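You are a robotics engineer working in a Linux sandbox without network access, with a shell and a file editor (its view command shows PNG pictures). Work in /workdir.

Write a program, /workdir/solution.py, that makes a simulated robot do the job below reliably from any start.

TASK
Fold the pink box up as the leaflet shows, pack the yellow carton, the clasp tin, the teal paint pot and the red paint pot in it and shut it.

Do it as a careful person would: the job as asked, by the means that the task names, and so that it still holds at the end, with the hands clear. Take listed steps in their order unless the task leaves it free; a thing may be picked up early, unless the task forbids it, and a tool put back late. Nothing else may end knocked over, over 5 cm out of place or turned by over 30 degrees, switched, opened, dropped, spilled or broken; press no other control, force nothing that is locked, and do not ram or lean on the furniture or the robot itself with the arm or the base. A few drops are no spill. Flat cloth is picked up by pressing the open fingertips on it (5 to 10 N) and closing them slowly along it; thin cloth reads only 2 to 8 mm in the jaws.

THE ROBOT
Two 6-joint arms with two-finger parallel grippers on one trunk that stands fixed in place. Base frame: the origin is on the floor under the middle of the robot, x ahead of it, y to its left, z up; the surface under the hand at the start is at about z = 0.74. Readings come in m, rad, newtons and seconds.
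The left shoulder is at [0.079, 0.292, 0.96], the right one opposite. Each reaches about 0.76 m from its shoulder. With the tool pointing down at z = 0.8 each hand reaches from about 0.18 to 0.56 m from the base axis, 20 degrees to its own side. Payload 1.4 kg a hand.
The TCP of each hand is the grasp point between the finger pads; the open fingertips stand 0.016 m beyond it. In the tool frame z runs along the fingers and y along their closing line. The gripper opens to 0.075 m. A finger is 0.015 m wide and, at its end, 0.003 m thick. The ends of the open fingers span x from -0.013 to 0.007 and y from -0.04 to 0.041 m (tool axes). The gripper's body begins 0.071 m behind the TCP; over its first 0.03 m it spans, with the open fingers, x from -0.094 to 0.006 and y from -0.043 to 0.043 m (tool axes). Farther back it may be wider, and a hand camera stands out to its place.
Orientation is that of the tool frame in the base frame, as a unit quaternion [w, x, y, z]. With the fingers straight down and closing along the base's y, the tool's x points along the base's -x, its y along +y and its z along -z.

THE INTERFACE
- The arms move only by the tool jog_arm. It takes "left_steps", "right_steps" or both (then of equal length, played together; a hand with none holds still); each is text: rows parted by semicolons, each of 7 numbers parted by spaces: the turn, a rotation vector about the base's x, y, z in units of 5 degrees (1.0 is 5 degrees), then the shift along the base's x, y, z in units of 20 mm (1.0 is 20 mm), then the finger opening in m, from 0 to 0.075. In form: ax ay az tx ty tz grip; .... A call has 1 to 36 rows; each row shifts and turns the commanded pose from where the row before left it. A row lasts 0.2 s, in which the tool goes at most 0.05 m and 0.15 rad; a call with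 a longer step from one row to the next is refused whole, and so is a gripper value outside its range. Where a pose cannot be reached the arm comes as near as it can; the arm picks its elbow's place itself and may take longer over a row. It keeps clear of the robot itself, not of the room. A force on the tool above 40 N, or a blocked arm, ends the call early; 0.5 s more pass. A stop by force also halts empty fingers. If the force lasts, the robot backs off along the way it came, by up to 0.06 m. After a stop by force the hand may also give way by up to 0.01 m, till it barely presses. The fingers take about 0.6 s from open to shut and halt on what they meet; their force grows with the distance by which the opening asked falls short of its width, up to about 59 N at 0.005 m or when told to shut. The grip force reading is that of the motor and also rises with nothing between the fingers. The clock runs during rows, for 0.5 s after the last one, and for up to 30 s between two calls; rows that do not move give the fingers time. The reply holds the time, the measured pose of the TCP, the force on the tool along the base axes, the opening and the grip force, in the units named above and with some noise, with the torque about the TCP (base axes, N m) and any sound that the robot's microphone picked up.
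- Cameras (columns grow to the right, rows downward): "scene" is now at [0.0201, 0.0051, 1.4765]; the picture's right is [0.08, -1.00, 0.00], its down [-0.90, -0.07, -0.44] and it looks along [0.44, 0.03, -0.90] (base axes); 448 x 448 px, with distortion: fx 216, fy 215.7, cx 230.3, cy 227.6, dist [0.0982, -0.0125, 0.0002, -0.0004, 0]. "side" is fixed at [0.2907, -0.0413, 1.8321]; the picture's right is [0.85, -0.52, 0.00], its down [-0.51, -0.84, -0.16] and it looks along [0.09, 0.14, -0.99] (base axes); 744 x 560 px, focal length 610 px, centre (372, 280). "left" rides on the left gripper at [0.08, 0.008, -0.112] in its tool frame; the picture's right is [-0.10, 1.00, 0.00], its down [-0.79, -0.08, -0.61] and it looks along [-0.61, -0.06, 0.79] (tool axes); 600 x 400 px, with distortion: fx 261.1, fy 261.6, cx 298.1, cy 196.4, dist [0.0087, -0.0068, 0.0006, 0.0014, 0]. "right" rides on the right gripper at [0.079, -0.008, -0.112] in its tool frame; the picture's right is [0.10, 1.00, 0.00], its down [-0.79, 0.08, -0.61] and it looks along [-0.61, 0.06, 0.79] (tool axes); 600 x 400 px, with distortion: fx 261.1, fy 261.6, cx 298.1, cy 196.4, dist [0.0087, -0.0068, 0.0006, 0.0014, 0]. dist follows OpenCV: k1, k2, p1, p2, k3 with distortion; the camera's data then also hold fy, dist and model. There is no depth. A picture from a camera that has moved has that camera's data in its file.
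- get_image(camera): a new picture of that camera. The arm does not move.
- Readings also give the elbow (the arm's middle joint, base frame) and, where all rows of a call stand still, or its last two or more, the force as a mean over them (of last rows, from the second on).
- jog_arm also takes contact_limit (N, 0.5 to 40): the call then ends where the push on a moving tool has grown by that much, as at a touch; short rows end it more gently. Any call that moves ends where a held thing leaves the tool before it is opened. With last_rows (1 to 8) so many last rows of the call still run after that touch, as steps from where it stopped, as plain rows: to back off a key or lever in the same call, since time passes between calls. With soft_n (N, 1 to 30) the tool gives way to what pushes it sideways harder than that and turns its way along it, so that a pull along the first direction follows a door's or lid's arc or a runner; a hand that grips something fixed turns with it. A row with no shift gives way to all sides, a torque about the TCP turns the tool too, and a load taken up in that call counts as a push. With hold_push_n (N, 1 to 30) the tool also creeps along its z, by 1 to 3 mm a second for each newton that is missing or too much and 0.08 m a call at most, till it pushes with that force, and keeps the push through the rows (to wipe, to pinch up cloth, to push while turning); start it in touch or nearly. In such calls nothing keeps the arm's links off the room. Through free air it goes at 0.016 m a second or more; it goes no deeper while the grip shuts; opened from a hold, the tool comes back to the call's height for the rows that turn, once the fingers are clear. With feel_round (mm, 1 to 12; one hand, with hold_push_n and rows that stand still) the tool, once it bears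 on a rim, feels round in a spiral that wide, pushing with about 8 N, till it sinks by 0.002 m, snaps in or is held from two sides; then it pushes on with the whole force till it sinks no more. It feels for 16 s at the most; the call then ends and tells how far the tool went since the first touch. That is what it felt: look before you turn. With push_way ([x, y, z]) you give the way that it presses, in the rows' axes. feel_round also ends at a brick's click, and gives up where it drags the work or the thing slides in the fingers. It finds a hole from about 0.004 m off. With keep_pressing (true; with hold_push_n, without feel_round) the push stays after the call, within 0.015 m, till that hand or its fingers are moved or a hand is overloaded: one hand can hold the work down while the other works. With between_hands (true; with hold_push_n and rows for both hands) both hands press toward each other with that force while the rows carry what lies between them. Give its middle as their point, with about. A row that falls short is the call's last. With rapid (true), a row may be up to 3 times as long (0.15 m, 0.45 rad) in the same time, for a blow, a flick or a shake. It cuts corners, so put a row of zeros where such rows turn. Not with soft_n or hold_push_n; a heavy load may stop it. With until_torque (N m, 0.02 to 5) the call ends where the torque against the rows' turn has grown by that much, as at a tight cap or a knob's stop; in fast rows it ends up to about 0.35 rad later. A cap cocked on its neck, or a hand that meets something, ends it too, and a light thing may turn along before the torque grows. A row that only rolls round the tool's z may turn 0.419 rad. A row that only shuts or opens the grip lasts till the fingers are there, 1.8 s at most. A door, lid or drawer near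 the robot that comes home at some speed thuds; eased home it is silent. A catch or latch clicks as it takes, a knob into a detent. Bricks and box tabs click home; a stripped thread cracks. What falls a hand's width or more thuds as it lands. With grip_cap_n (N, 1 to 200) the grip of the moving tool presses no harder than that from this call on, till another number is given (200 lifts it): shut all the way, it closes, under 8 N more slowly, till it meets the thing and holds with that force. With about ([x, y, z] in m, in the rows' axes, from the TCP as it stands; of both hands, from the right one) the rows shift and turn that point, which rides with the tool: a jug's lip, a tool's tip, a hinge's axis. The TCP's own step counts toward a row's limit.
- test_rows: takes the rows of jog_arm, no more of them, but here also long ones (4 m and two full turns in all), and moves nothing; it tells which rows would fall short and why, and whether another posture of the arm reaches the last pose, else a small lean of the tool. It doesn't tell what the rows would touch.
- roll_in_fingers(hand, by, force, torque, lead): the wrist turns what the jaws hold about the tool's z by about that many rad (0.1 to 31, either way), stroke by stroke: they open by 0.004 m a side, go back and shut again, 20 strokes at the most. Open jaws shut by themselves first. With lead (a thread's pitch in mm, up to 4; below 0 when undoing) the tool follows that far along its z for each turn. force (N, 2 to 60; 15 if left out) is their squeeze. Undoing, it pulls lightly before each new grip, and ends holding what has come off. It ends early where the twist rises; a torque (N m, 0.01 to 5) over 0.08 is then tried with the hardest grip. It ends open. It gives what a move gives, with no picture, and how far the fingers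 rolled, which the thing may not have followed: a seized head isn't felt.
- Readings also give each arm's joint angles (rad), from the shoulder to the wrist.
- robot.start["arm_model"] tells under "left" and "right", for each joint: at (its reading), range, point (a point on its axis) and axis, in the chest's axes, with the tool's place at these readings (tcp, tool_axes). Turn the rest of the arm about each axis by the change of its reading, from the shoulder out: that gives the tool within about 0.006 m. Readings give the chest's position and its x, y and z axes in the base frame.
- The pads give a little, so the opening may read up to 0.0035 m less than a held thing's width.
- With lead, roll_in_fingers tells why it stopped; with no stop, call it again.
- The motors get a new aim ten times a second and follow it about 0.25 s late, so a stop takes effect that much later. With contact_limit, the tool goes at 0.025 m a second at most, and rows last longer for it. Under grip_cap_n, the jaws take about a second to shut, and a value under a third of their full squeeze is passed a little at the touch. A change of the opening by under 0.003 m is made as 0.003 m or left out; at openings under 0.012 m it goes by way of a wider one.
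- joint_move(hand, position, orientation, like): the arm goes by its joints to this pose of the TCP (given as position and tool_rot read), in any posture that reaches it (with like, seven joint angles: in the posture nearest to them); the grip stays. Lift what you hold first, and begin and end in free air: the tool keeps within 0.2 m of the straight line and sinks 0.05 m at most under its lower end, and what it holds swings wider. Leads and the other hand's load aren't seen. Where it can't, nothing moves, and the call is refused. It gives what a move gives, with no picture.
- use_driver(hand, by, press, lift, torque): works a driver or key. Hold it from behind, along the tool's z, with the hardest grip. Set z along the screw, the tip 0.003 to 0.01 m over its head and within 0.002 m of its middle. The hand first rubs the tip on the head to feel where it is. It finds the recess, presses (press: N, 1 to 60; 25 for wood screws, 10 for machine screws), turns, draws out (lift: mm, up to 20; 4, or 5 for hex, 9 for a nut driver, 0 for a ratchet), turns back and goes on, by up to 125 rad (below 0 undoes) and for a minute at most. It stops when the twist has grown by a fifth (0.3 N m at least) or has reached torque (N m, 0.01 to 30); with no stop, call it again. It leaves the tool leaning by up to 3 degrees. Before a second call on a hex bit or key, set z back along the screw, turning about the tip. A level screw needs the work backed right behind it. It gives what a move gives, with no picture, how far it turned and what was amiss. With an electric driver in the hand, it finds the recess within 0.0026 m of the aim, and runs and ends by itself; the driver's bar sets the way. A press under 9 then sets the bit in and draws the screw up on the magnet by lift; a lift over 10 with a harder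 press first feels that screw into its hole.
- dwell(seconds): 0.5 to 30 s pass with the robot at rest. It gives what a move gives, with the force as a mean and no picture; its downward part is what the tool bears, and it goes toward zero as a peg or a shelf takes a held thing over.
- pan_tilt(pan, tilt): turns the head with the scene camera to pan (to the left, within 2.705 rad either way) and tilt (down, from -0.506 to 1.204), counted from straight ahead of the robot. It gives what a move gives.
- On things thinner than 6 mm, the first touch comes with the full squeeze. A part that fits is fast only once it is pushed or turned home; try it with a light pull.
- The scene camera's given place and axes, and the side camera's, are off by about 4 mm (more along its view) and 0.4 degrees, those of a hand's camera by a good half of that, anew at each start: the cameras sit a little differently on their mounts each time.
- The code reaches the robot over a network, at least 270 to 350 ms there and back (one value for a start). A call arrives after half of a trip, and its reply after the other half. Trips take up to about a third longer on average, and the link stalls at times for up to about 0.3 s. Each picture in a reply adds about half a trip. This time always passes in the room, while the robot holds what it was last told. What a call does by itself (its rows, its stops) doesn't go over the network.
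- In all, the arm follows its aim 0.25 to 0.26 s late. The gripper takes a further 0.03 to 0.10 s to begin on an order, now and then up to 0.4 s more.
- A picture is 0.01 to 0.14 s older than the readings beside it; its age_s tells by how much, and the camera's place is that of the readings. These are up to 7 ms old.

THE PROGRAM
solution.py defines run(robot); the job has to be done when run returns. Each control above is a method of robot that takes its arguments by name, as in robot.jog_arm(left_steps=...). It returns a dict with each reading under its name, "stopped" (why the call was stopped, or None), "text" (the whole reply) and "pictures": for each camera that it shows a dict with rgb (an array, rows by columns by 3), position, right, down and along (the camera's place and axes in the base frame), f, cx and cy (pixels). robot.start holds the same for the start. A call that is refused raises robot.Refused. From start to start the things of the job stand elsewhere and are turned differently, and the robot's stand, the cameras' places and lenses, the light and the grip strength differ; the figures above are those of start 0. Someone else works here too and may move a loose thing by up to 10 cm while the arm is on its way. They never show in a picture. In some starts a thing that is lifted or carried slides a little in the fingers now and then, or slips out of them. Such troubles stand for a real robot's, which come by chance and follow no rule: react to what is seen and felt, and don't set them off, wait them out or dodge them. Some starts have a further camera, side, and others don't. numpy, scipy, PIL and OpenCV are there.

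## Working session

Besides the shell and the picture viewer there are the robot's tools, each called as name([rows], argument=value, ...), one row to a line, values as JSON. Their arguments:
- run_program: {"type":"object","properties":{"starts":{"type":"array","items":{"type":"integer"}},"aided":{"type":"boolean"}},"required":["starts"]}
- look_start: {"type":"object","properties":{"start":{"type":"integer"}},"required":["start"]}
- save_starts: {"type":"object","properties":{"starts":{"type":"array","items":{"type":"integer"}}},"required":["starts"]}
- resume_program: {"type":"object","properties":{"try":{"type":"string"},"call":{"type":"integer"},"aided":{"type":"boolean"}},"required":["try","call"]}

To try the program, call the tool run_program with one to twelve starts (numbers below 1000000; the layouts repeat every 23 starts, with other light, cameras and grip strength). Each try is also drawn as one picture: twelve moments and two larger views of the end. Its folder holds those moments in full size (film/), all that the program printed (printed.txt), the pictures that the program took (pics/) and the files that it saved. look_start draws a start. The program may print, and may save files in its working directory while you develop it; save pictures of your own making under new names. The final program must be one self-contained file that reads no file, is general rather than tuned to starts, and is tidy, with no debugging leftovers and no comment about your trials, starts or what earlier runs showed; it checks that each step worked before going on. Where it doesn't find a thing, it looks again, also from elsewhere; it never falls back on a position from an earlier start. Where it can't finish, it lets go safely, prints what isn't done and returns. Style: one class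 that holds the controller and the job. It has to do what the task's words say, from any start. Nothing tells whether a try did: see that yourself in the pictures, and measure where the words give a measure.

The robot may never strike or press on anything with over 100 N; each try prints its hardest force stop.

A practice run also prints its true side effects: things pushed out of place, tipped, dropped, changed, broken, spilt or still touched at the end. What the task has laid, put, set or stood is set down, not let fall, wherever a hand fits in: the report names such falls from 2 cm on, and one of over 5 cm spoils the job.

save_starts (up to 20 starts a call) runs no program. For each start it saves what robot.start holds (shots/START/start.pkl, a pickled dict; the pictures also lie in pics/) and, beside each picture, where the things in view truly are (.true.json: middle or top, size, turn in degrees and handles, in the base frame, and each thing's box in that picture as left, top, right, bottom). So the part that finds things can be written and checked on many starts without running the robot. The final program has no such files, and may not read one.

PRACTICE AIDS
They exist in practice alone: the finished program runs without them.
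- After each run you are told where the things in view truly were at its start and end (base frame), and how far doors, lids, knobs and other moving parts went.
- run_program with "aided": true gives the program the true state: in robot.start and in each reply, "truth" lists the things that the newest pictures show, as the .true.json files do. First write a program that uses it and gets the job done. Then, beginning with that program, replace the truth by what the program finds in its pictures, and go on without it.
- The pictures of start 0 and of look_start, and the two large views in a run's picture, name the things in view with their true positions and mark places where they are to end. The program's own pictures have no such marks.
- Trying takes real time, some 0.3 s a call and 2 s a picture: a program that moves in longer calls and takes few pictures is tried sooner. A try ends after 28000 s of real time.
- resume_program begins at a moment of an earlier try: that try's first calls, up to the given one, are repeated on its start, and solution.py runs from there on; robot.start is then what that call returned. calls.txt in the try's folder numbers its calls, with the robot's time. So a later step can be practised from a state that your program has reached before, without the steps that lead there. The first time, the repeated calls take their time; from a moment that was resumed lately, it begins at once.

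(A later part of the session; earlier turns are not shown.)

run_program(starts=[23,25,27,41], aided=true)

```text
start 23: the program ran to its end; ended at 327 s after 157 calls; force stops 0; side effects: none; picture: runs/048_start23/film.png
truly, at the start (base frame, m): pink box middle [0.428, 0.017, 0.741], turned -59.0 degrees; yellow carton middle [0.317, -0.244, 0.753], turned -25.0 degrees; pink box inside top [0.429, 0.018, 0.743], turned -59.0 degrees; clasp tin middle [0.495, -0.202, 0.751], turned -50.0 degrees; teal paint pot middle [0.39, 0.206, 0.756], turned -142.0 degrees; red paint pot middle [0.271, 0.267, 0.756], turned 106.0 degrees; pink box inner wall middle [0.303, -0.058, 0.741], turned to 0.0 degrees (shut 90.0, open 0.0); pink box wall top middle [0.325, -0.045, 0.741], turned to -0.0 degrees (shut 90.0, open 0.0); pink box left side middle [0.372, 0.111, 0.741], turned to 0.0 degrees (shut 90.0, open 0.0); pink box right front ear middle [0.401, -0.126, 0.741], turned to -0.0 degrees (shut 90.0, open 0.0); pink box front wall middle [0.347, -0.032, 0.741], turned to -0.0 degrees (shut 90.0, open 0.0); pink box left back ear middle [0.453, 0.158, 0.741], turned to 0.0 degrees (shut 90.0, open 0.0); pink box left front ear middle [0.289, 0.061, 0.741], turned to -0.0 degrees (shut 90.0, open 0.0); pink box right side middle [0.484, -0.077, 0.741], turned to 0.0 degrees (shut 90.0, open 0.0); pink box left lid wing middle [0.537, 0.197, 0.741], turned to 0.0 degrees (shut 90.0, open 0.0); pink box back wall middle [0.509, 0.065, 0.741], turned to -0.0 degrees (shut 90.0, open 0.0)
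truly, at the end (base frame, m): pink box middle [0.368, -0.005, 0.741], turned -87.0 degrees; yellow carton middle [0.314, -0.267, 0.753], turned -16.0 degrees; pink box inside top [0.37, -0.005, 0.743], turned -87.0 degrees; clasp tin middle [0.546, -0.284, 0.751], turned -64.0 degrees; teal paint pot middle [0.39, 0.268, 0.756], turned -127.0 degrees; red paint pot middle [0.271, 0.267, 0.756], turned 106.0 degrees; pink box left side middle [0.362, 0.103, 0.748], turned to 16.0 degrees (shut 90.0, open 0.0); pink box back wall middle [0.462, 0.0, 0.742], turned to 0.2 degrees (shut 90.0, open 0.0); pink box front wall middle [0.274, -0.01, 0.742], turned to 0.5 degrees (shut 90.0, open 0.0); pink box right side middle [0.374, -0.114, 0.741], turned to -0.0 degrees (shut 90.0, open 0.0); pink box wall top middle [0.248, -0.011, 0.742], turned to -0.0 degrees (shut 90.0, open 0.0); pink box left back ear middle [0.456, 0.108, 0.748], turned to 0.4 degrees (shut 90.0, open 0.0); pink box left front ear middle [0.265, 0.098, 0.747], turned to -0.5 degrees (shut 90.0, open 0.0); pink box inner wall middle [0.222, -0.013, 0.742], turned to -0.0 degrees (shut 90.0, open 0.0); pink box right back ear middle [0.467, -0.108, 0.742], turned to 1.1 degrees (shut 90.0, open 0.0); pink box right front ear middle [0.277, -0.119, 0.742], turned to 0.6 degrees (shut 90.0, open 0.0)
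truly, parts that move: pink box inner wall turns from 90 (shut) to 0 (open) degrees: 0 at the start, 0 to 0 on the way, -0 at the end; pink box wall top turns from 90 (shut) to 0 (open) degrees: -0 at the start, -0 to -0 on the way, -0 at the end; pink box left side turns from 90 (shut) to 0 (open) degrees: 0 at the start, 0 to 47 on the way, 16 at the end; pink box right front ear turns from 90 (shut) to 0 (open) degrees: -0 at the start, -0 to 0.6 on the way, 0.6 at the end; pink box front wall turns from 90 (shut) to 0 (open) degrees: -0 at the start, -0 to 3.4 on the way, 0.5 at the end; pink box left back ear turns from 90 (shut) to 0 (open) degrees: 0 at the start, 0 to 1.3 on the way, 0.4 at the end; pink box left front ear turns from 90 (shut) to 0 (open) degrees: -0 at the start, -0.5 to 0.1 on the way, -0.5 at the end; pink box right side turns from 90 (shut) to 0 (open) degrees: 0 at the start, 0 to 11.8 on the way, -0 at the end
survey#44 clear_the_way#86 lay_blank#104 FAIL#157 fold_sides: Stuck('the side walls could not be lifted off the table') t326

start 25: the program ran to its end; ended at 791 s after 399 calls; force stops 2, the hardest at 46 N; side effects: none; picture: runs/048_start25/film.png
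truly, at the start (base frame, m): pink box middle [0.422, -0.108, 0.741], turned -71.0 degrees; yellow carton middle [0.358, -0.302, 0.753], turned 151.0 degrees; pink box inside top [0.423, -0.108, 0.743], turned -71.0 degrees; clasp tin middle [0.526, -0.367, 0.751], turned -172.0 degrees; teal paint pot middle [0.354, 0.064, 0.756], turned 128.0 degrees; red paint pot middle [0.516, 0.096, 0.756], turned -149.0 degrees; pink box right front ear middle [0.365, -0.242, 0.741], turned to -0.0 degrees (shut 90.0, open 0.0); pink clay dish middle [0.29, 0.414, 0.751], turned -90.0 degrees; price tag middle [0.375, 0.37, 0.765], turned -90.0 degrees; pink box wall top middle [0.308, -0.147, 0.741], turned to -0.0 degrees (shut 90.0, open 0.0); pink box inner wall middle [0.284, -0.155, 0.741], turned to 0.0 degrees (shut 90.0, open 0.0); pink box front wall middle [0.332, -0.138, 0.741], turned to -0.0 degrees (shut 90.0, open 0.0); green clay dish middle [0.29, 0.326, 0.751], turned -90.0 degrees; pink box right side middle [0.457, -0.211, 0.741], turned to 0.0 degrees (shut 90.0, open 0.0); card holder middle [0.375, 0.37, 0.747], turned -90.0 degrees; green cat key ring middle [0.28, 0.537, 0.773], turned -90.0 degrees
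truly, at the end (base frame, m): pink box middle [0.343, -0.011, 0.741], turned -90.0 degrees; yellow carton middle [0.324, -0.402, 0.753], turned 180.0 degrees; pink box inside top [0.344, -0.011, 0.743], turned -90.0 degrees; clasp tin middle [0.526, -0.367, 0.751], turned -172.0 degrees; teal paint pot middle [0.312, 0.148, 0.756], turned 143.0 degrees; red paint pot middle [0.419, 0.231, 0.756], turned -134.0 degrees; pink box left back ear middle [0.414, 0.051, 0.764], turned to 81.0 degrees (shut 90.0, open 0.0); pink box right back ear middle [0.415, -0.072, 0.764], turned to 81.8 degrees (shut 90.0, open 0.0); pink box back wall middle [0.436, -0.01, 0.747], turned to 13.1 degrees (shut 90.0, open 0.0); pink box wall top middle [0.274, -0.011, 0.787], turned to 80.3 degrees (shut 90.0, open 0.0); pink box left side middle [0.342, 0.076, 0.764], turned to 90.2 degrees (shut 90.0, open 0.0); pink box right side middle [0.343, -0.098, 0.764], turned to 88.7 degrees (shut 90.0, open 0.0); pink box lid middle [0.523, -0.01, 0.766], turned to -0.7 degrees (shut 90.0, open 0.0); pink box inner wall middle [0.278, -0.011, 0.765], turned to 98.7 degrees (shut 90.0, open 0.0); pink box front wall middle [0.271, -0.011, 0.764], turned to 89.4 degrees (shut 90.0, open 0.0); pink box right lid wing middle [0.523, -0.089, 0.783], turned to 98.5 degrees (shut 90.0, open 0.0)
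truly, parts that move: pink box right front ear turns from 90 (shut) to 0 (open) degrees: -0 at the start, -47.6 to 153.1 on the way, 89.6 at the end; pink box wall top turns from 90 (shut) to 0 (open) degrees: -0 at the start, -0 to 98.5 on the way, 80.3 at the end; pink box inner wall turns from 90 (shut) to 0 (open) degrees: 0 at the start, 0 to 109 on the way, 98.7 at the end; pink box front wall turns from 90 (shut) to 0 (open) degrees: -0 at the start, -0 to 90.8 on the way, 89.4 at the end; pink box right side turns from 90 (shut) to 0 (open) degrees: 0 at the start, 0 to 151.9 on the way, 88.7 at the end; pink box left side turns from 90 (shut) to 0 (open) degrees: 0 at the start, 0 to 145.8 on the way, 90.2 at the end; pink box left back ear turns from 90 (shut) to 0 (open) degrees: 0 at the start, -25.4 to 155.6 on the way, 81 at the end; pink box left front ear turns from 90 (shut) to 0 (open) degrees: -0 at the start, -25.4 to 147.8 on the way, 89.6 at the end
survey#44 clear_the_way#87 lay_blank#145 fold_sides#200 fold_ears#253 fold_front#296 FAIL#399 fold_lid: Stuck('the wings would not stay folded') t790

start 27: the program ran to its end; ended at 475 s after 248 calls; force stops 0; side effects: none; picture: runs/048_start27/film.png
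truly, at the start (base frame, m): pink box middle [0.548, 0.127, 0.741], turned 77.0 degrees; yellow carton middle [0.392, -0.309, 0.753], turned 87.0 degrees; pink box inside top [0.546, 0.127, 0.743], turned 77.0 degrees; clasp tin middle [0.321, -0.142, 0.751], turned -121.0 degrees; teal paint pot middle [0.286, 0.299, 0.756], turned 28.0 degrees; red paint pot middle [0.439, -0.088, 0.756], turned 172.0 degrees; pink box lid middle [0.369, 0.167, 0.741], turned to 0.0 degrees (shut 90.0, open 0.0); pink box right lid wing middle [0.388, 0.264, 0.741], turned to 0.0 degrees (shut 90.0, open 0.0); pink box back wall middle [0.456, 0.148, 0.741], turned to -0.0 degrees (shut 90.0, open 0.0); pink box lid flap middle [0.287, 0.186, 0.741], turned to 0.0 degrees (shut 90.0, open 0.0); pink box right back ear middle [0.48, 0.254, 0.741], turned to 0.0 degrees (shut 90.0, open 0.0); pink box left lid wing middle [0.345, 0.071, 0.741], turned to 0.0 degrees (shut 90.0, open 0.0); pink box left back ear middle [0.433, 0.041, 0.741], turned to 0.0 degrees (shut 90.0, open 0.0); pink box right side middle [0.572, 0.233, 0.741], turned to 0.0 degrees (shut 90.0, open 0.0); stepped side panel middle [0.5, 0.432, 0.854], turned -90.0 degrees; pink box left side middle [0.524, 0.02, 0.741], turned to 0.0 degrees (shut 90.0, open 0.0)
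truly, at the end (base frame, m): pink box middle [0.432, -0.063, 0.741], turned -22.0 degrees; yellow carton middle [0.348, -0.391, 0.753], turned 1.0 degrees; pink box inside top [0.432, -0.062, 0.743], turned -22.0 degrees; clasp tin middle [0.333, -0.284, 0.751], turned -166.0 degrees; teal paint pot middle [0.286, 0.299, 0.756], turned 28.0 degrees; red paint pot middle [0.443, 0.326, 0.756], turned -142.0 degrees; pink box back wall middle [0.467, 0.024, 0.741], turned to 0.0 degrees (shut 90.0, open 0.0); pink box left side middle [0.331, -0.022, 0.742], turned to 0.4 degrees (shut 90.0, open 0.0); pink box left back ear middle [0.366, 0.065, 0.742], turned to 0.8 degrees (shut 90.0, open 0.0); pink box front wall middle [0.396, -0.151, 0.742], turned to 0.2 degrees (shut 90.0, open 0.0); pink box right side middle [0.533, -0.105, 0.742], turned to 0.4 degrees (shut 90.0, open 0.0); pink box wall top middle [0.386, -0.175, 0.742], turned to 0.0 degrees (shut 90.0, open 0.0); pink box right back ear middle [0.568, -0.018, 0.742], turned to 0.3 degrees (shut 90.0, open 0.0); pink box left front ear middle [0.294, -0.112, 0.742], turned to 0.3 degrees (shut 90.0, open 0.0); pink box lid middle [0.501, 0.106, 0.741], turned to -0.0 degrees (shut 90.0, open 0.0); pink box inner wall middle [0.377, -0.198, 0.742], turned to -0.0 degrees (shut 90.0, open 0.0)
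truly, parts that move: pink box lid turns from 90 (shut) to 0 (open) degrees: 0 at the start, 0 to 0.1 on the way, -0 at the end; pink box right lid wing turns from 90 (shut) to 0 (open) degrees: 0 at the start, 0 to 0.7 on the way, 0.7 at the end; pink box back wall turns from 90 (shut) to 0 (open) degrees: -0 at the start, -0.1 to 0.1 on the way, 0 at the end; pink box lid flap turns from 90 (shut) to 0 (open) degrees: 0 at the start, 0 to 0.8 on the way, 0.8 at the end; pink box right back ear turns from 90 (shut) to 0 (open) degrees: 0 at the start, 0 to 0.4 on the way, 0.3 at the end; pink box left lid wing turns from 90 (shut) to 0 (open) degrees: 0 at the start, 0 to 1.3 on the way, 1.3 at the end; pink box left back ear turns from 90 (shut) to 0 (open) degrees: 0 at the start, 0 to 1.3 on the way, 0.8 at the end; pink box right side turns from 90 (shut) to 0 (open) degrees: 0 at the start, 0 to 0.4 on the way, 0.4 at the end
survey#44 clear_the_way#94 FAIL#248 lay_blank: Stuck('the blank could not be laid straight') t474

start 41: the program ran to its end; ended at 893 s after 449 calls; force stops 0; side effects: none; picture: runs/048_start41/film.png
truly, at the start (base frame, m): pink box middle [0.414, -0.018, 0.741], turned -88.0 degrees; yellow carton middle [0.413, -0.213, 0.753], turned -147.0 degrees; pink box inside top [0.415, -0.018, 0.743], turned -88.0 degrees; clasp tin middle [0.691, -0.198, 0.751], turned -95.0 degrees; teal paint pot middle [0.573, 0.161, 0.756], turned 174.0 degrees; red paint pot middle [0.39, 0.242, 0.756], turned -135.0 degrees; pink box left front ear middle [0.314, 0.088, 0.741], turned to -0.0 degrees (shut 90.0, open 0.0); pink box left side middle [0.411, 0.091, 0.741], turned to 0.0 degrees (shut 90.0, open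 0.0); pink box front wall middle [0.319, -0.021, 0.741], turned to -0.0 degrees (shut 90.0, open 0.0); pink box wall top middle [0.294, -0.022, 0.741], turned to -0.0 degrees (shut 90.0, open 0.0); pink box inner wall middle [0.268, -0.023, 0.741], turned to -0.0 degrees (shut 90.0, open 0.0); pink box left back ear middle [0.504, 0.093, 0.741], turned to 0.0 degrees (shut 90.0, open 0.0); pink box back wall middle [0.508, -0.016, 0.741], turned to -0.0 degrees (shut 90.0, open 0.0); folded t-shirt middle [0.45, -0.563, 0.771], turned -89.0 degrees; pink box right front ear middle [0.32, -0.13, 0.741], turned to -0.0 degrees (shut 90.0, open 0.0); folded t-shirt middle [0.441, -0.56, 0.75], turned -91.0 degrees
truly, at the end (base frame, m): pink box middle [0.403, 0.087, 0.741], turned -178.0 degrees; yellow carton middle [0.374, 0.064, 0.756], turned -180.0 degrees; pink box inside top [0.403, 0.085, 0.743], turned -178.0 degrees; clasp tin middle [0.448, 0.066, 0.754], turned -63.0 degrees; teal paint pot middle [0.431, 0.111, 0.759], turned 99.0 degrees; red paint pot middle [0.367, 0.116, 0.759], turned 153.0 degrees; pink box right front ear middle [0.343, 0.153, 0.764], turned to 89.6 degrees (shut 90.0, open 0.0); pink box wall top middle [0.401, 0.155, 0.787], turned to 79.6 degrees (shut 90.0, open 0.0); green clay dish middle [0.34, 0.426, 0.751], turned -90.0 degrees; pink box front wall middle [0.401, 0.158, 0.764], turned to 89.5 degrees (shut 90.0, open 0.0); pink box inner wall middle [0.401, 0.151, 0.766], turned to 99.4 degrees (shut 90.0, open 0.0); pink box lid flap middle [0.401, 0.147, 0.765], turned to 85.5 degrees (shut 90.0, open 0.0); pink box right side middle [0.316, 0.084, 0.764], turned to 89.4 degrees (shut 90.0, open 0.0); pink box right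 lid wing middle [0.323, 0.08, 0.768], turned to 97.9 degrees (shut 90.0, open 0.0); pink box lid middle [0.403, 0.08, 0.785], turned to 94.1 degrees (shut 90.0, open 0.0); pink box left front ear middle [0.459, 0.156, 0.764], turned to 89.6 degrees (shut 90.0, open 0.0)
truly, parts that move: pink box left front ear turns from 90 (shut) to 0 (open) degrees: -0 at the start, -16.4 to 148.5 on the way, 89.6 at the end; pink box left side turns from 90 (shut) to 0 (open) degrees: 0 at the start, 0 to 142.1 on the way, 90.2 at the end; pink box front wall turns from 90 (shut) to 0 (open) degrees: -0 at the start, -0 to 90.7 on the way, 89.5 at the end; pink box wall top turns from 90 (shut) to 0 (open) degrees: -0 at the start, -0 to 98.3 on the way, 79.6 at the end; pink box inner wall turns from 90 (shut) to 0 (open) degrees: -0 at the start, -0 to 109 on the way, 99.4 at the end; pink box left back ear turns from 90 (shut) to 0 (open) degrees: 0 at the start, -16.3 to 156.8 on the way, 89.4 at the end; pink box back wall turns from 90 (shut) to 0 (open) degrees: -0 at the start, -0.5 to 90.5 on the way, 87.3 at the end; pink box right front ear turns from 90 (shut) to 0 (open) degrees: -0 at the start, -26.2 to 154.4 on the way, 89.6 at the end
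survey#44 clear_the_way#77 lay_blank#96 fold_sides#163 fold_ears#216 fold_front#254 fold_lid#328 pack_all#421 close#448 t892
```

View /workdir/runs/048_start41/film.png

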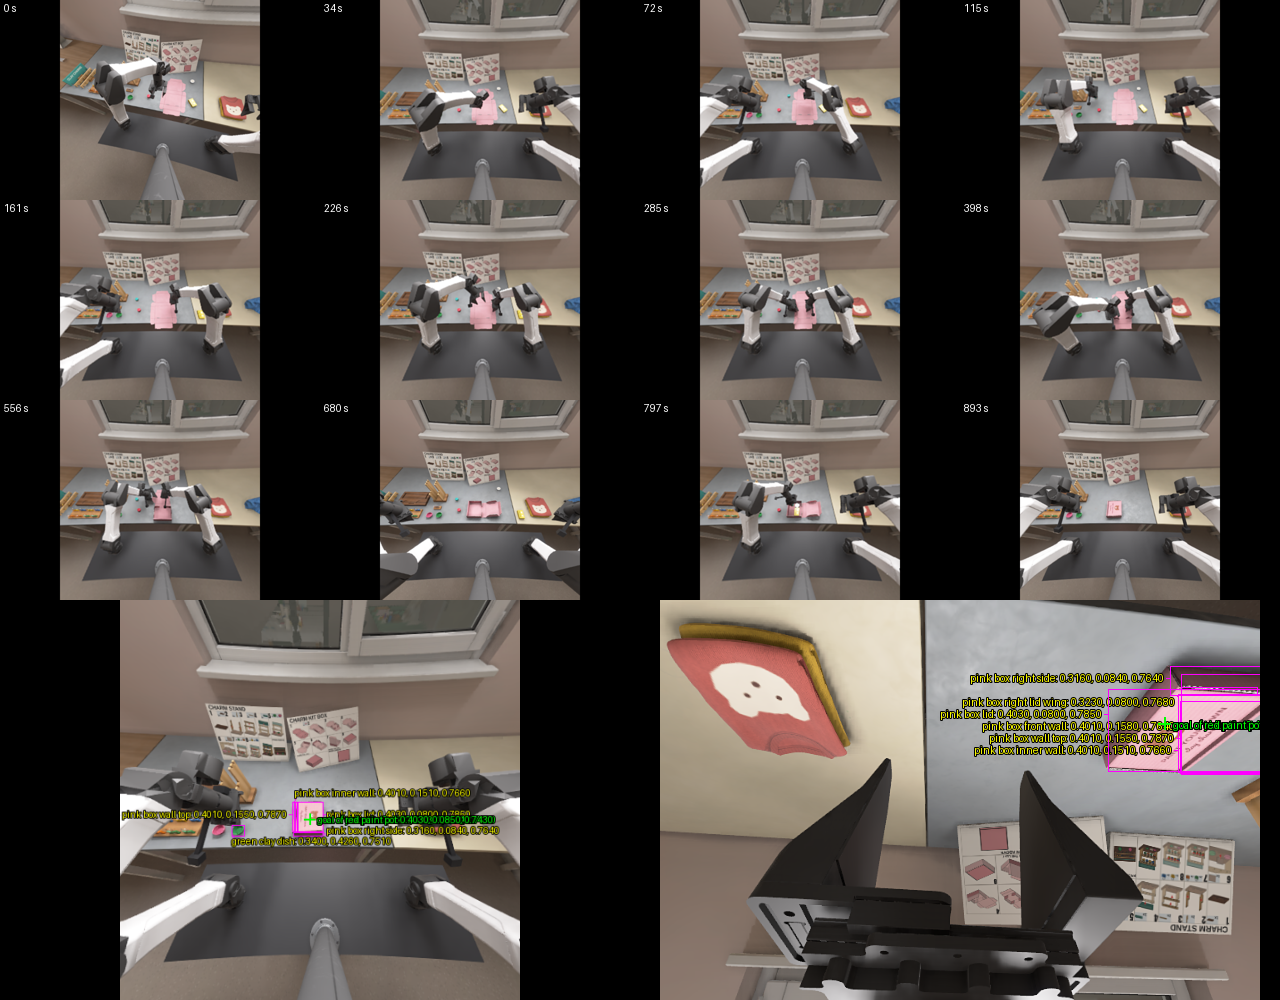

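```bash
cd /workdir; grep -v "^#" runs/048_start41/log.txt | cut -c1-200; sed -n '/MARK pack_all/,$p' runs/048_start41/log.txt | cut -c1-230
```

```text
== MARK survey call 44 t96  | 414 -18 1 y-88 t0
   note seen teal paint pot [573.  164.5   0. ] 0.76 3.16 T [573. 161. 174.]
   note seen teal paint pot [572.  162.5   0. ] 0.77 2.24 T [573. 161. 174.]
   !! #54 teal paint pot moved [0.573, 0.16, 0.756] -> [0.519, 0.291, 0.796]
   !! #58 teal paint pot moved [0.524, 0.289, 0.799] -> [0.524, 0.289, 0.756]
   note seen yellow carton [ 411.5 -212.5   33. ] 0.77 4.47 T [ 413. -213. -147.]
   note seen yellow carton [ 410.5 -214.5   33. ] 0.74 2.24 T [ 413. -213. -147.]
   !! #70 yellow carton moved [0.414, -0.214, 0.753] -> [0.345, -0.382, 0.795]
   !! #72 yellow carton moved [0.347, -0.38, 0.796] -> [0.349, -0.38, 0.754]
== MARK clear_the_way call 77 t147  | 414 -18 1 y-88 t0
   !! #81 pink box moved [0.414, -0.018, 0.741] -> [0.379, -0.005, 0.741]
   LOOK #85 True share 0.99 [380.6  -3.1 -87.6] err [1.6 1.9 0.4] 
   LOOK #95 True share 0.99 [376.1  -1.9 -88.3] err [ 1.1  2.1 -0.3] 
== MARK lay_blank call 96 t185  | 375 -4 1 y-88 t0
   !! #102 pink box moved [0.375, -0.004, 0.742] -> [0.374, 0.001, 0.772]
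   !! #103 pink box moved [0.374, 0.001, 0.772] -> [0.374, -0.004, 0.746]
   !! #104 pink box moved [0.374, -0.004, 0.746] -> [0.374, 0.0, 0.766]
   !! #105 pink box moved [0.374, 0.0, 0.766] -> [0.373, 0.024, 0.805]
   !! #106 pink box moved [0.373, 0.024, 0.805] -> [0.374, 0.0, 0.766]
   !! #107 pink box moved [0.374, 0.0, 0.766] -> [0.375, -0.002, 0.742]
   LOOK #119 True share 0.99 [375.7   0.7 -88.3] err [ 0.7  2.7 -0.3] LS 19/17 RS 1/0
   !! #124 pink box moved [0.375, -0.004, 0.76] -> [0.375, -0.024, 0.799]
   !! #125 pink box moved [0.375, -0.024, 0.799] -> [0.375, -0.004, 0.76]
   LOOK #130 True share 0.99 [375.4  -0.1 -88.2] err [ 0.4  2.9 -0.2] LS 20/21 RS 17/13
   LOOK #162 True share 0.95 [375.4   3.5 -88.4] err [ 1.4  2.5 -0.4] LS 80/80 RS 80/81
== MARK fold_sides call 163 t328 LS=80 RS=81 LFE=-3 RFE=-9 LBE=-3 RBE=-9 | 374 1 1 y-88 t0
   LOOK #215 True share 0.94 [374.9   3.1 -88.5] err [ 0.9  2.1 -0.5] RFE 82/82 RBE 82/83 LFE 78/78 LBE 81/83
== MARK fold_ears call 216 t423 LS=75 RS=78 LFE=78 RFE=82 LBE=83 RBE=83 | 374 1 1 y-88 t0
   !! #221 pink box moved [0.374, 0.001, 0.741] -> [0.4, -0.002, 0.741]
   LOOK #223 True share 0.92 [399.   -0.4 -45.5] err [-1.   2.6  0.5] 
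   !! #225 pink box moved [0.4, -0.003, 0.741] -> [0.398, -0.001, 0.772]
   !! #227 pink box moved [0.4, 0.002, 0.771] -> [0.401, 0.0, 0.741]
   >> #249 heard: click, click
== MARK fold_front call 254 t491 LS=90 RS=89 LFE=90 RFE=90 LBE=83 RBE=83 FW=90 WT=79 IW=100 | 403 0 1 y-45 t0
   !! #257 pink box moved [0.403, 0.0, 0.742] -> [0.419, 0.016, 0.795]
   !! #258 pink box moved [0.419, 0.016, 0.795] -> [0.402, -0.001, 0.742]
   !! #259 pink box moved [0.402, -0.001, 0.742] -> [0.353, -0.001, 0.742]
   LOOK #266 True share 0.98 [352.7  -0.2 -88.9] err [-1.3  1.8  0.1] BW 17/17
   LOOK #289 True share 0.86 [359.4   3.7 -89.6] err [1.4 1.7 0.4] RW 112/98 LW 103/99
   !! #294 pink box moved [0.359, 0.002, 0.742] -> [0.401, 0.059, 0.744]
   LOOK #301 True share 0.74 [ 397.9   62.3 -181.3] err [-2.1  4.3 -1.3] BW 14/14
   LOOK #315 True share 0.77 [ 396.2   59.7 -180.8] err [-2.8  1.7 -0.8] FL -3/52
   !! #319 pink box moved [0.399, 0.058, 0.741] -> [0.401, 0.081, 0.741]
   LOOK #327 True share 0.72 [ 397.3   84.2 -181.3] err [  -3.7    2.2 -361.3] FL 50/50
== MARK fold_lid call 328 t672 LS=90 RS=89 LBE=83 RBE=82 WT=80 BW=14 LW=99 RW=98 FL=50 | 401 82 1 y180 t0
   note seen yellow carton [ 344. -381.    0.] 0.67 6.04 T [ 348. -380.  180.]
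   note seen yellow carton [ 343.5 -381.     0. ] 0.62 0.5 T [ 348. -380.  180.]
   !! #342 yellow carton moved [0.349, -0.381, 0.753] -> [0.368, 0.059, 0.805]
   !! #346 yellow carton moved [0.37, 0.061, 0.804] -> [0.371, 0.06, 0.756]
   note seen clasp tin [ 691.  -195.5    0. ] 0.72 3.2 T [ 691. -198.  -95.]
   note seen clasp tin [ 689. -197.    0.] 0.68 2.5 T [ 691. -198.  -95.]
   !! #365 clasp tin moved [0.691, -0.198, 0.751] -> [0.536, -0.223, 0.792]
   !! #366 clasp tin moved [0.536, -0.223, 0.792] -> [0.537, -0.224, 0.752]
   note seen clasp tin [ 533.5 -223.     0. ] 0.68 1.12 T [ 537. -224.  -65.]
   note seen clasp tin [ 533.5 -222.5    0. ] 0.67 0.5 T [ 537. -224.  -65.]
   !! #377 clasp tin moved [0.537, -0.224, 0.751] -> [0.441, 0.06, 0.803]
   !! #380 clasp tin moved [0.445, 0.059, 0.803] -> [0.444, 0.059, 0.754]
   note seen teal paint pot [522. 292.   0.] 0.75 4.53 T [ 524.  289. -171.]
   note seen teal paint pot [521. 291.   0.] 0.75 1.41 T [ 524.  289. -171.]
   !! #397 teal paint pot moved [0.524, 0.288, 0.756] -> [0.426, 0.105, 0.815]
   !! #399 teal paint pot moved [0.428, 0.105, 0.815] -> [0.43, 0.105, 0.759]
   note seen red paint pot [388. 245.   0.] 0.79 4.47 T [ 390.  242. -135.]
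   note seen red paint pot [388. 246.   0.] 0.8 1.0 T [ 390.  242. -135.]
   !! #412 red paint pot moved [0.39, 0.241, 0.756] -> [0.364, 0.11, 0.816]
   !! #416 red paint pot moved [0.366, 0.11, 0.814] -> [0.366, 0.111, 0.759]
== MARK pack_all call 421 t832 LS=90 RS=89 LFE=90 RFE=90 LBE=83 RBE=82 FW=90 WT=80 IW=99 BW=14 | 401 82 1 y180 t0
   LOOK #424 True share 0.79 [ 402.2   86.2 -179.8] err [   1.2    4.2 -359.8] 
== MARK close call 448 t889 LFE=90 RFE=90 LBE=89 RBE=90 FW=90 WT=80 IW=99 BW=87 LID=94 FL=86 | 403 87 1 y-178 t0
== MARK pack_all call 421 t832 LS=90 RS=89 LFE=90 RFE=90 LBE=83 RBE=82 FW=90 WT=80 IW=99 BW=14 | 401 82 1 y180 t0
#422 t836 travel<park<look l tip [ 149.3 -193.4  262.5] err [ 3.  -0.9 -2.5] F [-2  1  0] w43  | 401 82 1 y180 t0
#423 t839 travel<look<close r tip [ 33.   53.1 150.6] err [1.8 0.4 1. ] F [ 5  5 -1] w0  | 401 82 1 y180 t0
   LOOK #424 True share 0.79 [ 402.2   86.2 -179.8] err [   1.2    4.2 -359.8] 
#425 t844 travel<park<shut r tip [148.8 367.7 264.3] err [ 0.8  2.  -0.7] F [-2  0  3] w0  | 401 82 1 y180 t0
#426 t847 travel<press<shut l tip [  1.6 -67.5  56.7] err [ 1.6 -1.5 -1.3] F [0 0 3] w0 r tip [  1.2 292.5   5.4] err [1.2 0.8 0.4] F [0 0 2] w0  | 401 82 1 y180 t0
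#427 t848 settle<press<shut l tip [ -1.  -66.4  58.5] err [-0.9 -0.4  0.5] F [4 0 2] w0 r tip [ -0.2 291.6   4.9] err [-0.2 -0.1 -0.1] F [ 2 -1  2] w0  | 401 82 1 y180 t0
#428 t849 press<shut<close l tip [ -0.5 -68.1  44.8] err [-0.4 -1.9 -3. ] F [2 2 8] w0  | 401 82 1 y180 t0
#429 t857 shut<close r tip [-0.6 14.8 77.2] err [-0.6 -7.4  3.3] F [3 2 2] w0 BW=89 LID=65 | 401 82 1 y180 t0
#430 t859 shut<close r tip [ 2.5 48.5 40.6] err [ 2.4  1.5 -1.2] F [0 0 5] w75 LBE=90 RBE=90 LID=67 | 401 82 1 y180 t0
#431 t860 settle<shut<close r tip [ 2.2 48.2 40.1] err [ 2.2  1.2 -1.7] F [5 4 4] w75  | 401 82 1 y180 t0
#432 t861 settle<shut<close r tip [ 1.9 47.9 39.7] err [ 1.9  0.9 -2.1] F [3 1 3] w75  | 401 82 1 y180 t0
#433 t862 settle<shut<close r tip [ 1.9 47.6 40.3] err [ 1.7  0.6 -1.5] F [1 2 3] w75  | 401 82 1 y180 t0
#434 t865 shut<close l tip [ -0.1 -90.7 107. ] err [-0.2 -1.3 -1.2] F [-2 -2 -1] w30  | 401 83 1 y180 t0
#435 t866 settle<shut<close l tip [  0.3 -89.  108.8] err [0.3 0.3 0.6] F [-4 -3 -3] w30  | 401 83 1 y180 t0
#436 t868 shut<close l tip [  0.9 -71.5 100.9] err [1.  1.9 2.5] F [ 0 -1  1] w30  | 402 83 1 y180 t0
#437 t870 shut<close l tip [  1.2 -56.   88.2] err [1.2 3.3 1.8] F [ 2 -3  3] w30 LID=69 FL=74 | 402 83 1 y180 t0
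#438 t871 shut<close l tip [  1.4 -42.1  84.3] err [1.3 3.2 3.9] F [ 0 -6  3] w30 BW=85 LID=75 FL=100 | 402 83 1 y-180 t0
#439 t872 shut<close r tip [-1.3 49.5 34.3] err [-1.2  4.1 -5.4] F [-1  3  2] w75 l tip [  1.  -42.   75.1] err [1.  3.3 3.7] F [ 1 -5  5] w30 LID=83 FL=91 | 403 78 1 y-179 t0
#440 t874 shut<close r tip [-1.3 48.5 31.7] err [-1.1  5.2 -5.6] F [0 3 1] w75 l tip [  1.1 -42.4  66.3] err [1.1 3.9 3.8] F [ 1 -3  4] w30 BW=87 LID=88 FL=90 | 403 77 1 y-179 t0
#441 t876 shut<close r tip [-1.7 43.  32.3] err [-1.6  2.2 -2. ] F [3 5 3] w75 l tip [  0.8 -53.6  68.6] err [0.8 3.7 4. ] F [0 1 0] w30  | 403 81 1 y-179 t0
#442 t879 shut<close r tip [-1.6 42.3 31.4] err [-1.4  2.5 -1.3] F [3 4 4] w75 l tip [  0.2 -89.8  74.1] err [ 0.3  1.6 -0.2] F [ 0  1 -3] w30 LID=91 FL=88 | 403 82 1 y-179 t0
#443 t881 travel<press<shut l tip [  0.4 -45.8  54. ] err [ 0.4 -0.8 -3.5] F [ 4 -1  1] w0  | 403 82 1 y-179 t0
#444 t882 settle<press<shut l tip [  0.9 -45.5  57.9] err [ 0.8 -0.5  0.3] F [-1  0 -3] w0  | 403 82 1 y-179 t0
#445 t884 press<shut<close l tip [  3.8 -50.3  43.5] err [ 3.6 -5.  -3.9] F [3 0 2] w0 LID=94 FL=86 | 402 82 1 y-179 t0
#446 t886 let_go<shut<close r tip [-7.2 35.7 96.2] err [-6.7 -3.7  3.2] F [ 0  0 -1] w75  | 403 87 1 y-178 t0
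#447 t888 let_go<shut<close l tip [  2.6 -47.  108.1] err [ 2.6 -2.   0.5] F [ 0  0 -4] w0  | 403 87 1 y-178 t0
== MARK close call 448 t889 LFE=90 RFE=90 LBE=89 RBE=90 FW=90 WT=80 IW=99 BW=87 LID=94 FL=86 | 403 87 1 y-178 t0
#449 t892 travel<park l tip [ 147.4 -197.4  262.6] err [ 1.2 -3.1 -2.3] F [ 1  0 -2] w0 r tip [150.8 366.3 263.4] err [ 2.9  0.5 -1.6] F [ 0 -1  1] w75  | 403 87 1 y-178 t0
```

```bash
cd /workdir && sed -n '/MARK clear_the_way/,$p' runs/048_start23/log.txt | grep -v '!!' | cut -c1-210 | head -64
```

```text
== MARK clear_the_way call 86 t167  | 428 17 1 y-59 t0
#87 t170 travel<press<slide l tip [-70.8  91.7  12.7] err [0.8 0.8 0.1] F [0 1 2] w0 r tip [70.3 30.2 13.2] err [-1.2  1.   0.7] F [-1 -2  2] w0  | 428 17 1 y-59 t0
#88 t172 settle<press<slide r tip [71.8 26.8 11.4] err [ 0.2 -2.2 -1. ] F [ 0 -5  0] w0  | 428 17 1 y-59 t0
#89 t173 settle<press<slide r tip [71.2 31.4 13.4] err [-0.3  2.1  0.8] F [0 2 0] w0  | 428 17 1 y-59 t0
#90 t174 settle<press<slide r tip [72.4 26.5 10.5] err [ 0.6 -2.6 -2. ] F [ 0  5 -3] w0  | 428 17 1 y-59 t0
#91 t175 press<slide<lay_blank l tip [-72.4  91.5   1.5] err [-0.6  0.6 -1. ] F [-1  1 16] w0 r tip [71.8 25.4  0.4] err [ 0.1 -3.5 -2. ] F [ 0  1 15] w0  | 428 17 1 y-59 t0
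#92 t178 slide<lay_blank l tip [-44.7  47.6   2.5] err [ 1.3  6.  -0.1] F [-7  4 13] w0 r tip [ 78.6 -57.2  -0.5] err [ 2.1 -1.5 -3. ] F [ 0  5 10] w0  | 386 -14 1 y-71 t0
#93 t180 let_go<slide<lay_blank l tip [-46.3  43.3  61.7] err [-0.2  2.1 -0.8] F [ 2  1 -2] w0 r tip [ 77.6 -57.5  60.3] err [ 1.2 -1.8 -2.2] F [ 0  1 -4] w0  | 386 -14 1 y-71 t0
#94 t184 travel<park<look l tip [-318.1  -30.8  264.3] err [-0.5  2.6 -0.7] F [1 2 2] w0  | 386 -14 1 y-71 t0
#95 t186 travel<look<lay_blank r tip [-13.1   9.7 141.6] err [-0.8 -0.3 -0.5] F [ 4 -8 -2] w0  | 386 -14 1 y-71 t0
   LOOK #96 True share 0.88 [389.8 -13.6 -71. ] err [ 3.8  0.4 -0. ] 
#97 t190 travel<press<slide l tip [-76.1  73.9  12.7] err [0.8 1.  0.2] F [-4 -4  1] w0 r tip [76.8 46.5 13.3] err [-0.1 -0.7  0.8] F [ 0 -1  2] w0  | 386 -14 1 y-71 t0
#98 t192 press<slide<lay_blank l tip [-78.   74.4   1.7] err [-1.   1.5 -0.8] F [ 1  2 12] w0 r tip [78.9 45.5 -0.1] err [ 1.9 -1.6 -2.5] F [ 1 -3 10] w0  | 386 -14 1 y-71 t0
#99 t195 slide<lay_blank l tip [-65.7  80.8   2.3] err [ 1.8 -0.7 -0.3] F [-6 -6 11] w0 r tip [70.5  5.  -0.2] err [ 1.  -2.  -2.7] F [ 2  6 10] w0  | 368 -7 1 y-87 t0
#100 t197 let_go<slide<lay_blank l tip [-67.3  82.   62.2] err [ 0.4  0.5 -0.3] F [-1  0 -3] w0 r tip [69.7  8.  60.8] err [ 0.2  0.8 -1.7] F [ 0  0 -3] w0  | 368 -7 1 y-87 t0
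#101 t200 travel<park<look l tip [-279.3 -115.1  264.4] err [ 0.8  1.4 -0.6] F [-1  0  1] w0  | 368 -7 1 y-87 t0
#102 t202 travel<look<lay_blank r tip [-10.7   5.5 142.4] err [-1.6 -1.6  0.3] F [ 5 -5 -1] w0  | 368 -7 1 y-87 t0
   LOOK #103 True share 0.86 [373.   -5.8 -86.7] err [5.  1.2 0.3] 
== MARK lay_blank call 104 t204  | 368 -7 1 y-87 t0
#105 t207 travel<press<start_side l tip [-99.1   1.2  14.2] err [0.4 1.  1.7] F [0 0 2] w0 r tip [100.6  -0.2  12.2] err [-0.1 -0.3  0.9] F [1 0 1] w75  | 368 -7 1 y-87 t0
#106 t208 settle<press<start_side l tip [-100.1    0.5   11.6] err [-0.5  0.6 -0.9] F [ 0 -3  1] w0  | 368 -7 1 y-87 t0
#107 t210 press<start_side<fold_sides l tip [-101.3    1.6   -1.3] err [-1.7  1.6 -3.8] F [-1 -2 27] w0  | 368 -7 2 y-87 t0
#108 t216 start_side<fold_sides r tip [74.   1.6 82.8] err [-4.5  1.4 -2.5] F [ 8  0 -1] w75 LS=21 RS=4 FW=2 BW=6 | 368 -1 33 y-87 t21
#109 t218 start_side<fold_sides r tip [99.2  0.3 12.2] err [-1.2  0.2  0.8] F [ 0 -1  2] w75 LS=3 RS=1 BW=0 | 368 -6 6 y-87 t3
#110 t222 start_side<fold_sides r tip [84.5  1.6 74.3] err [-3.9  1.5 -0.9] F [-1  3 -3] w75 LS=17 BW=5 | 368 -3 27 y-87 t17
#111 t226 start_side<fold_sides r tip [ 17.8   0.4 171.9] err [ 4.9  0.3 -4.1] F [ 6 -5 -1] w75 LS=47 RS=8 BW=15 | 367 21 65 y-87 t47
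#112 t228 start_side<fold_sides r tip [84.5  0.1 72.8] err [-4.7  0.1  1.7] F [ 1 -1  2] w75 LS=17 RS=2 BW=4 | 368 -3 27 y-87 t17
#113 t229 start_side<fold_sides l tip [-98.8  -0.5  30.8] err [ 0.5 -0.4 -1.7] F [-1  0 -2] w0 r tip [112.6  -1.8  26.3] err [-0.7 -1.7 -1.4] F [-1  3  0] w75 LS=15 FW=1 BW=0 | 368 -5 1 y-87 t0
#114 t232 travel<press<start_side r tip [98.6  0.  13.5] err [-0.8  0.   1. ] F [ 1 -1  2] w0 l tip [-99.9   2.8  11.3] err [ 0.7  2.7 -0. ] F [0 0 2] w75  | 368 -5 1 y-87 t0
#115 t233 settle<press<start_side l tip [-101.6   -1.2   10.1] err [-1.1 -1.1 -1.3] F [ 1  1 -1] w75  | 368 -5 1 y-87 t0
#116 t234 settle<press<start_side l tip [-101.     0.3   12.5] err [-0.4  0.3  1.1] F [-1 -3 -1] w75  | 368 -5 1 y-87 t0
#117 t235 press<start_side<fold_sides r tip [103.3  -0.9  -2.5] err [ 3.4 -0.9 -4.9] F [ 0 -2 23] w0 RS=-0 | 368 -5 1 y-87 t0
#118 t239 start_side<fold_sides l tip [-84.    3.1  76.7] err [4.5 3.  1.5] F [ 1  4 -2] w75 LS=24 RS=12 BW=4 | 368 -7 19 y-87 t12
#119 t242 start_side<fold_sides l tip [-11.5   0.7 177.4] err [0.8 0.7 1.2] F [-3 -5 -2] w75 LS=20 RS=-0 BW=0 | 368 -5 1 y-87 t0
#120 t245 start_side<fold_sides l tip [-83.6   1.2  74.5] err [5.6 1.2 3.4] F [ 1  3 -1] w75  | 368 -5 1 y-87 t0
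#121 t246 start_side<fold_sides r tip [99.  -0.9 31.3] err [-0.5 -0.8 -1.2] F [ 0  0 -2] w0 l tip [-113.     1.4   30.2] err [0.4 1.4 2.6] F [1 0 2] w75  | 368 -5 1 y-87 t0
#122 t248 let_go<fold_sides l tip [-114.     0.6   87.5] err [-0.7  0.5 -0.2] F [ 0 -1 -3] w75 r tip [98.5 -0.7 91.9] err [-0.9 -0.7 -0.6] F [ 1 -2 -2] w0  | 368 -5 1 y-87 t0
#123 t251 travel<park<look l tip [-291.5  -99.   264.7] err [ 0.7  1.7 -0.3] F [1 1 2] w75  | 368 -5 1 y-87 t0
#124 t253 travel<look<fold_sides r tip [-10.2   0.8 136.5] err [-1.2 -1.1  0.9] F [ 4 -5  0] w0  | 368 -5 1 y-87 t0
   LOOK #125 True share 0.88 [371.2  -5.2 -86.8] err [ 3.2 -0.2  0.2] LS 18/20 RS 1/-0
#126 t258 travel<press<start_side r tip [99.8 -0.2 13.6] err [ 0.4 -0.3  1.1] F [ 0 -1  2] w0 l tip [-100.6    1.3   12.2] err [-0.1  1.1  0.9] F [-1  0  2] w75  | 368 -5 1 y-87 t0
#127 t259 press<start_side<fold_sides r tip [104.   -1.2  -2.3] err [ 4.2 -1.3 -4.7] F [ 0 -1 23] w0  | 368 -5 2 y-87 t0
#128 t263 start_side<fold_sides l tip [-84.3   3.6  75.4] err [4.2 3.5 0.1] F [ 1  1 -2] w75 LS=24 RS=11 BW=3 | 368 -7 18 y-87 t11
#129 t266 start_side<fold_sides l tip [-11.7   2.3 176.6] err [0.6 2.1 0.4] F [-2 -4 -1] w75 LS=20 RS=-0 BW=0 | 368 -5 2 y-87 t0
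#130 t268 start_side<fold_sides l tip [-84.    3.2  74.6] err [5.2 3.  3.5] F [ 1 -1  2] w75  | 368 -5 2 y-87 t0
#131 t270 start_side<fold_sides r tip [98.4 -0.7 31.9] err [-1.  -0.6 -0.6] F [-1  0 -3] w0 l tip [-114.2    2.2   28.8] err [-0.8  2.2  1.3] F [1 2 0] w75 LS=19 | 368 -5 1 y-87 t0
#132 t272 let_go<fold_sides l tip [-113.7    1.7   87.7] err [-0.2  1.7  0.1] F [-1  3 -1] w75 r tip [99.3 -1.5 91.3] err [-0.2 -1.3 -1.2] F [-1  0 -3] w0  | 368 -5 1 y-87 t0
#133 t274 travel<park<look l tip [-290.4  -98.4  265.7] err [0.9 1.2 0.7] F [1 1 1] w75  | 368 -5 1 y-87 t0
#134 t277 travel<look<fold_sides r tip [ -8.9   0.5 136.4] err [ 0.1 -1.3  0.8] F [ 5 -5 -2] w0  | 368 -5 1 y-87 t0
   LOOK #135 True share 0.90 [371.   -4.4 -86.9] err [3.  0.6 0.1] LS 15/19 RS 2/-0
#136 t281 travel<press<start_side r tip [98.9 -0.5 13.9] err [-0.6 -0.6  1.4] F [ 1 -1  2] w0 l tip [-99.5   1.6  12.3] err [1.1 1.4 0.9] F [-1  0  2] w75  | 368 -5 1 y-87 t0
#137 t282 settle<press<start_side r tip [99.9 -0.5 12.3] err [ 0.4 -0.4 -0.2] F [ 1 -5  1] w0 l tip [-101.3    0.2   11.5] err [-0.7  0.3  0.1] F [0 1 1] w75  | 368 -5 1 y-87 t0
#138 t284 press<start_side<fold_sides r tip [102.3  -0.8  -2.7] err [ 2.6 -0.7 -5.2] F [-1  0 24] w0  | 368 -5 2 y-87 t0
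#139 t288 start_side<fold_sides l tip [-85.9   2.3  75.4] err [2.5 2.3 0.1] F [ 1  3 -1] w75 LS=21 | 368 -5 1 y-87 t0
#140 t291 start_side<fold_sides l tip [-12.2   1.3 175.4] err [ 0.1  1.3 -0.8] F [-3 -5 -1] w75  | 368 -5 1 y-87 t0
#141 t293 start_side<fold_sides l tip [-84.6   1.9  73.8] err [4.6 1.9 2.7] F [0 0 2] w75  | 368 -5 1 y-87 t0
#142 t295 start_side<fold_sides r tip [98.5 -0.9 31.4] err [-0.9 -0.8 -1.1] F [ 1 -2 -2] w0 l tip [-114.8   -0.2   27.6] err [-1.4 -0.1  0. ] F [0 1 0] w75  | 368 -5 1 y-87 t0
#143 t296 let_go<fold_sides l tip [-115.4   -0.    86.7] err [-2.   0.1 -0.9] F [ 1  0 -3] w75 r tip [98.1 -0.5 92.1] err [-1.3 -0.3 -0.4] F [ 0  0 -2] w0  | 368 -5 1 y-87 t0
#144 t299 travel<park<look l tip [-291.5  -97.9  266.2] err [-1.2  2.   1.2] F [1 0 0] w75  | 368 -5 1 y-87 t0
#145 t301 travel<look<fold_sides r tip [ -9.4   1.4 137.4] err [-0.3 -0.4  1.8] F [ 4 -6 -1] w0  | 368 -5 1 y-87 t0
   LOOK #146 True share 0.90 [371.2  -4.4 -86.9] err [3.2 0.6 0.1] LS 17/21 RS 1/-0
#147 t306 travel<press<start_side r tip [98.3  0.3 11.3] err [-1.2  0.4 -1.2] F [0 0 1] w0 l tip [-100.1    0.8   13. ] err [0.4 0.7 1.7] F [-1  0  2] w75  | 368 -5 1 y-87 t0
#148 t307 settle<press<start_side r tip [99.8  0.6 11.7] err [ 0.3  0.6 -0.8] F [-1  3 -2] w0 l tip [-101.5   -0.3   10.9] err [-0.9 -0.2 -0.4] F [-1  0  2] w75  | 368 -5 1 y-87 t0
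#149 t309 press<start_side<fold_sides r tip [105.6  -1.2  -1.9] err [ 5.8 -1.3 -4.3] F [ 0  2 20] w0  | 368 -5 2 y-87 t0
```

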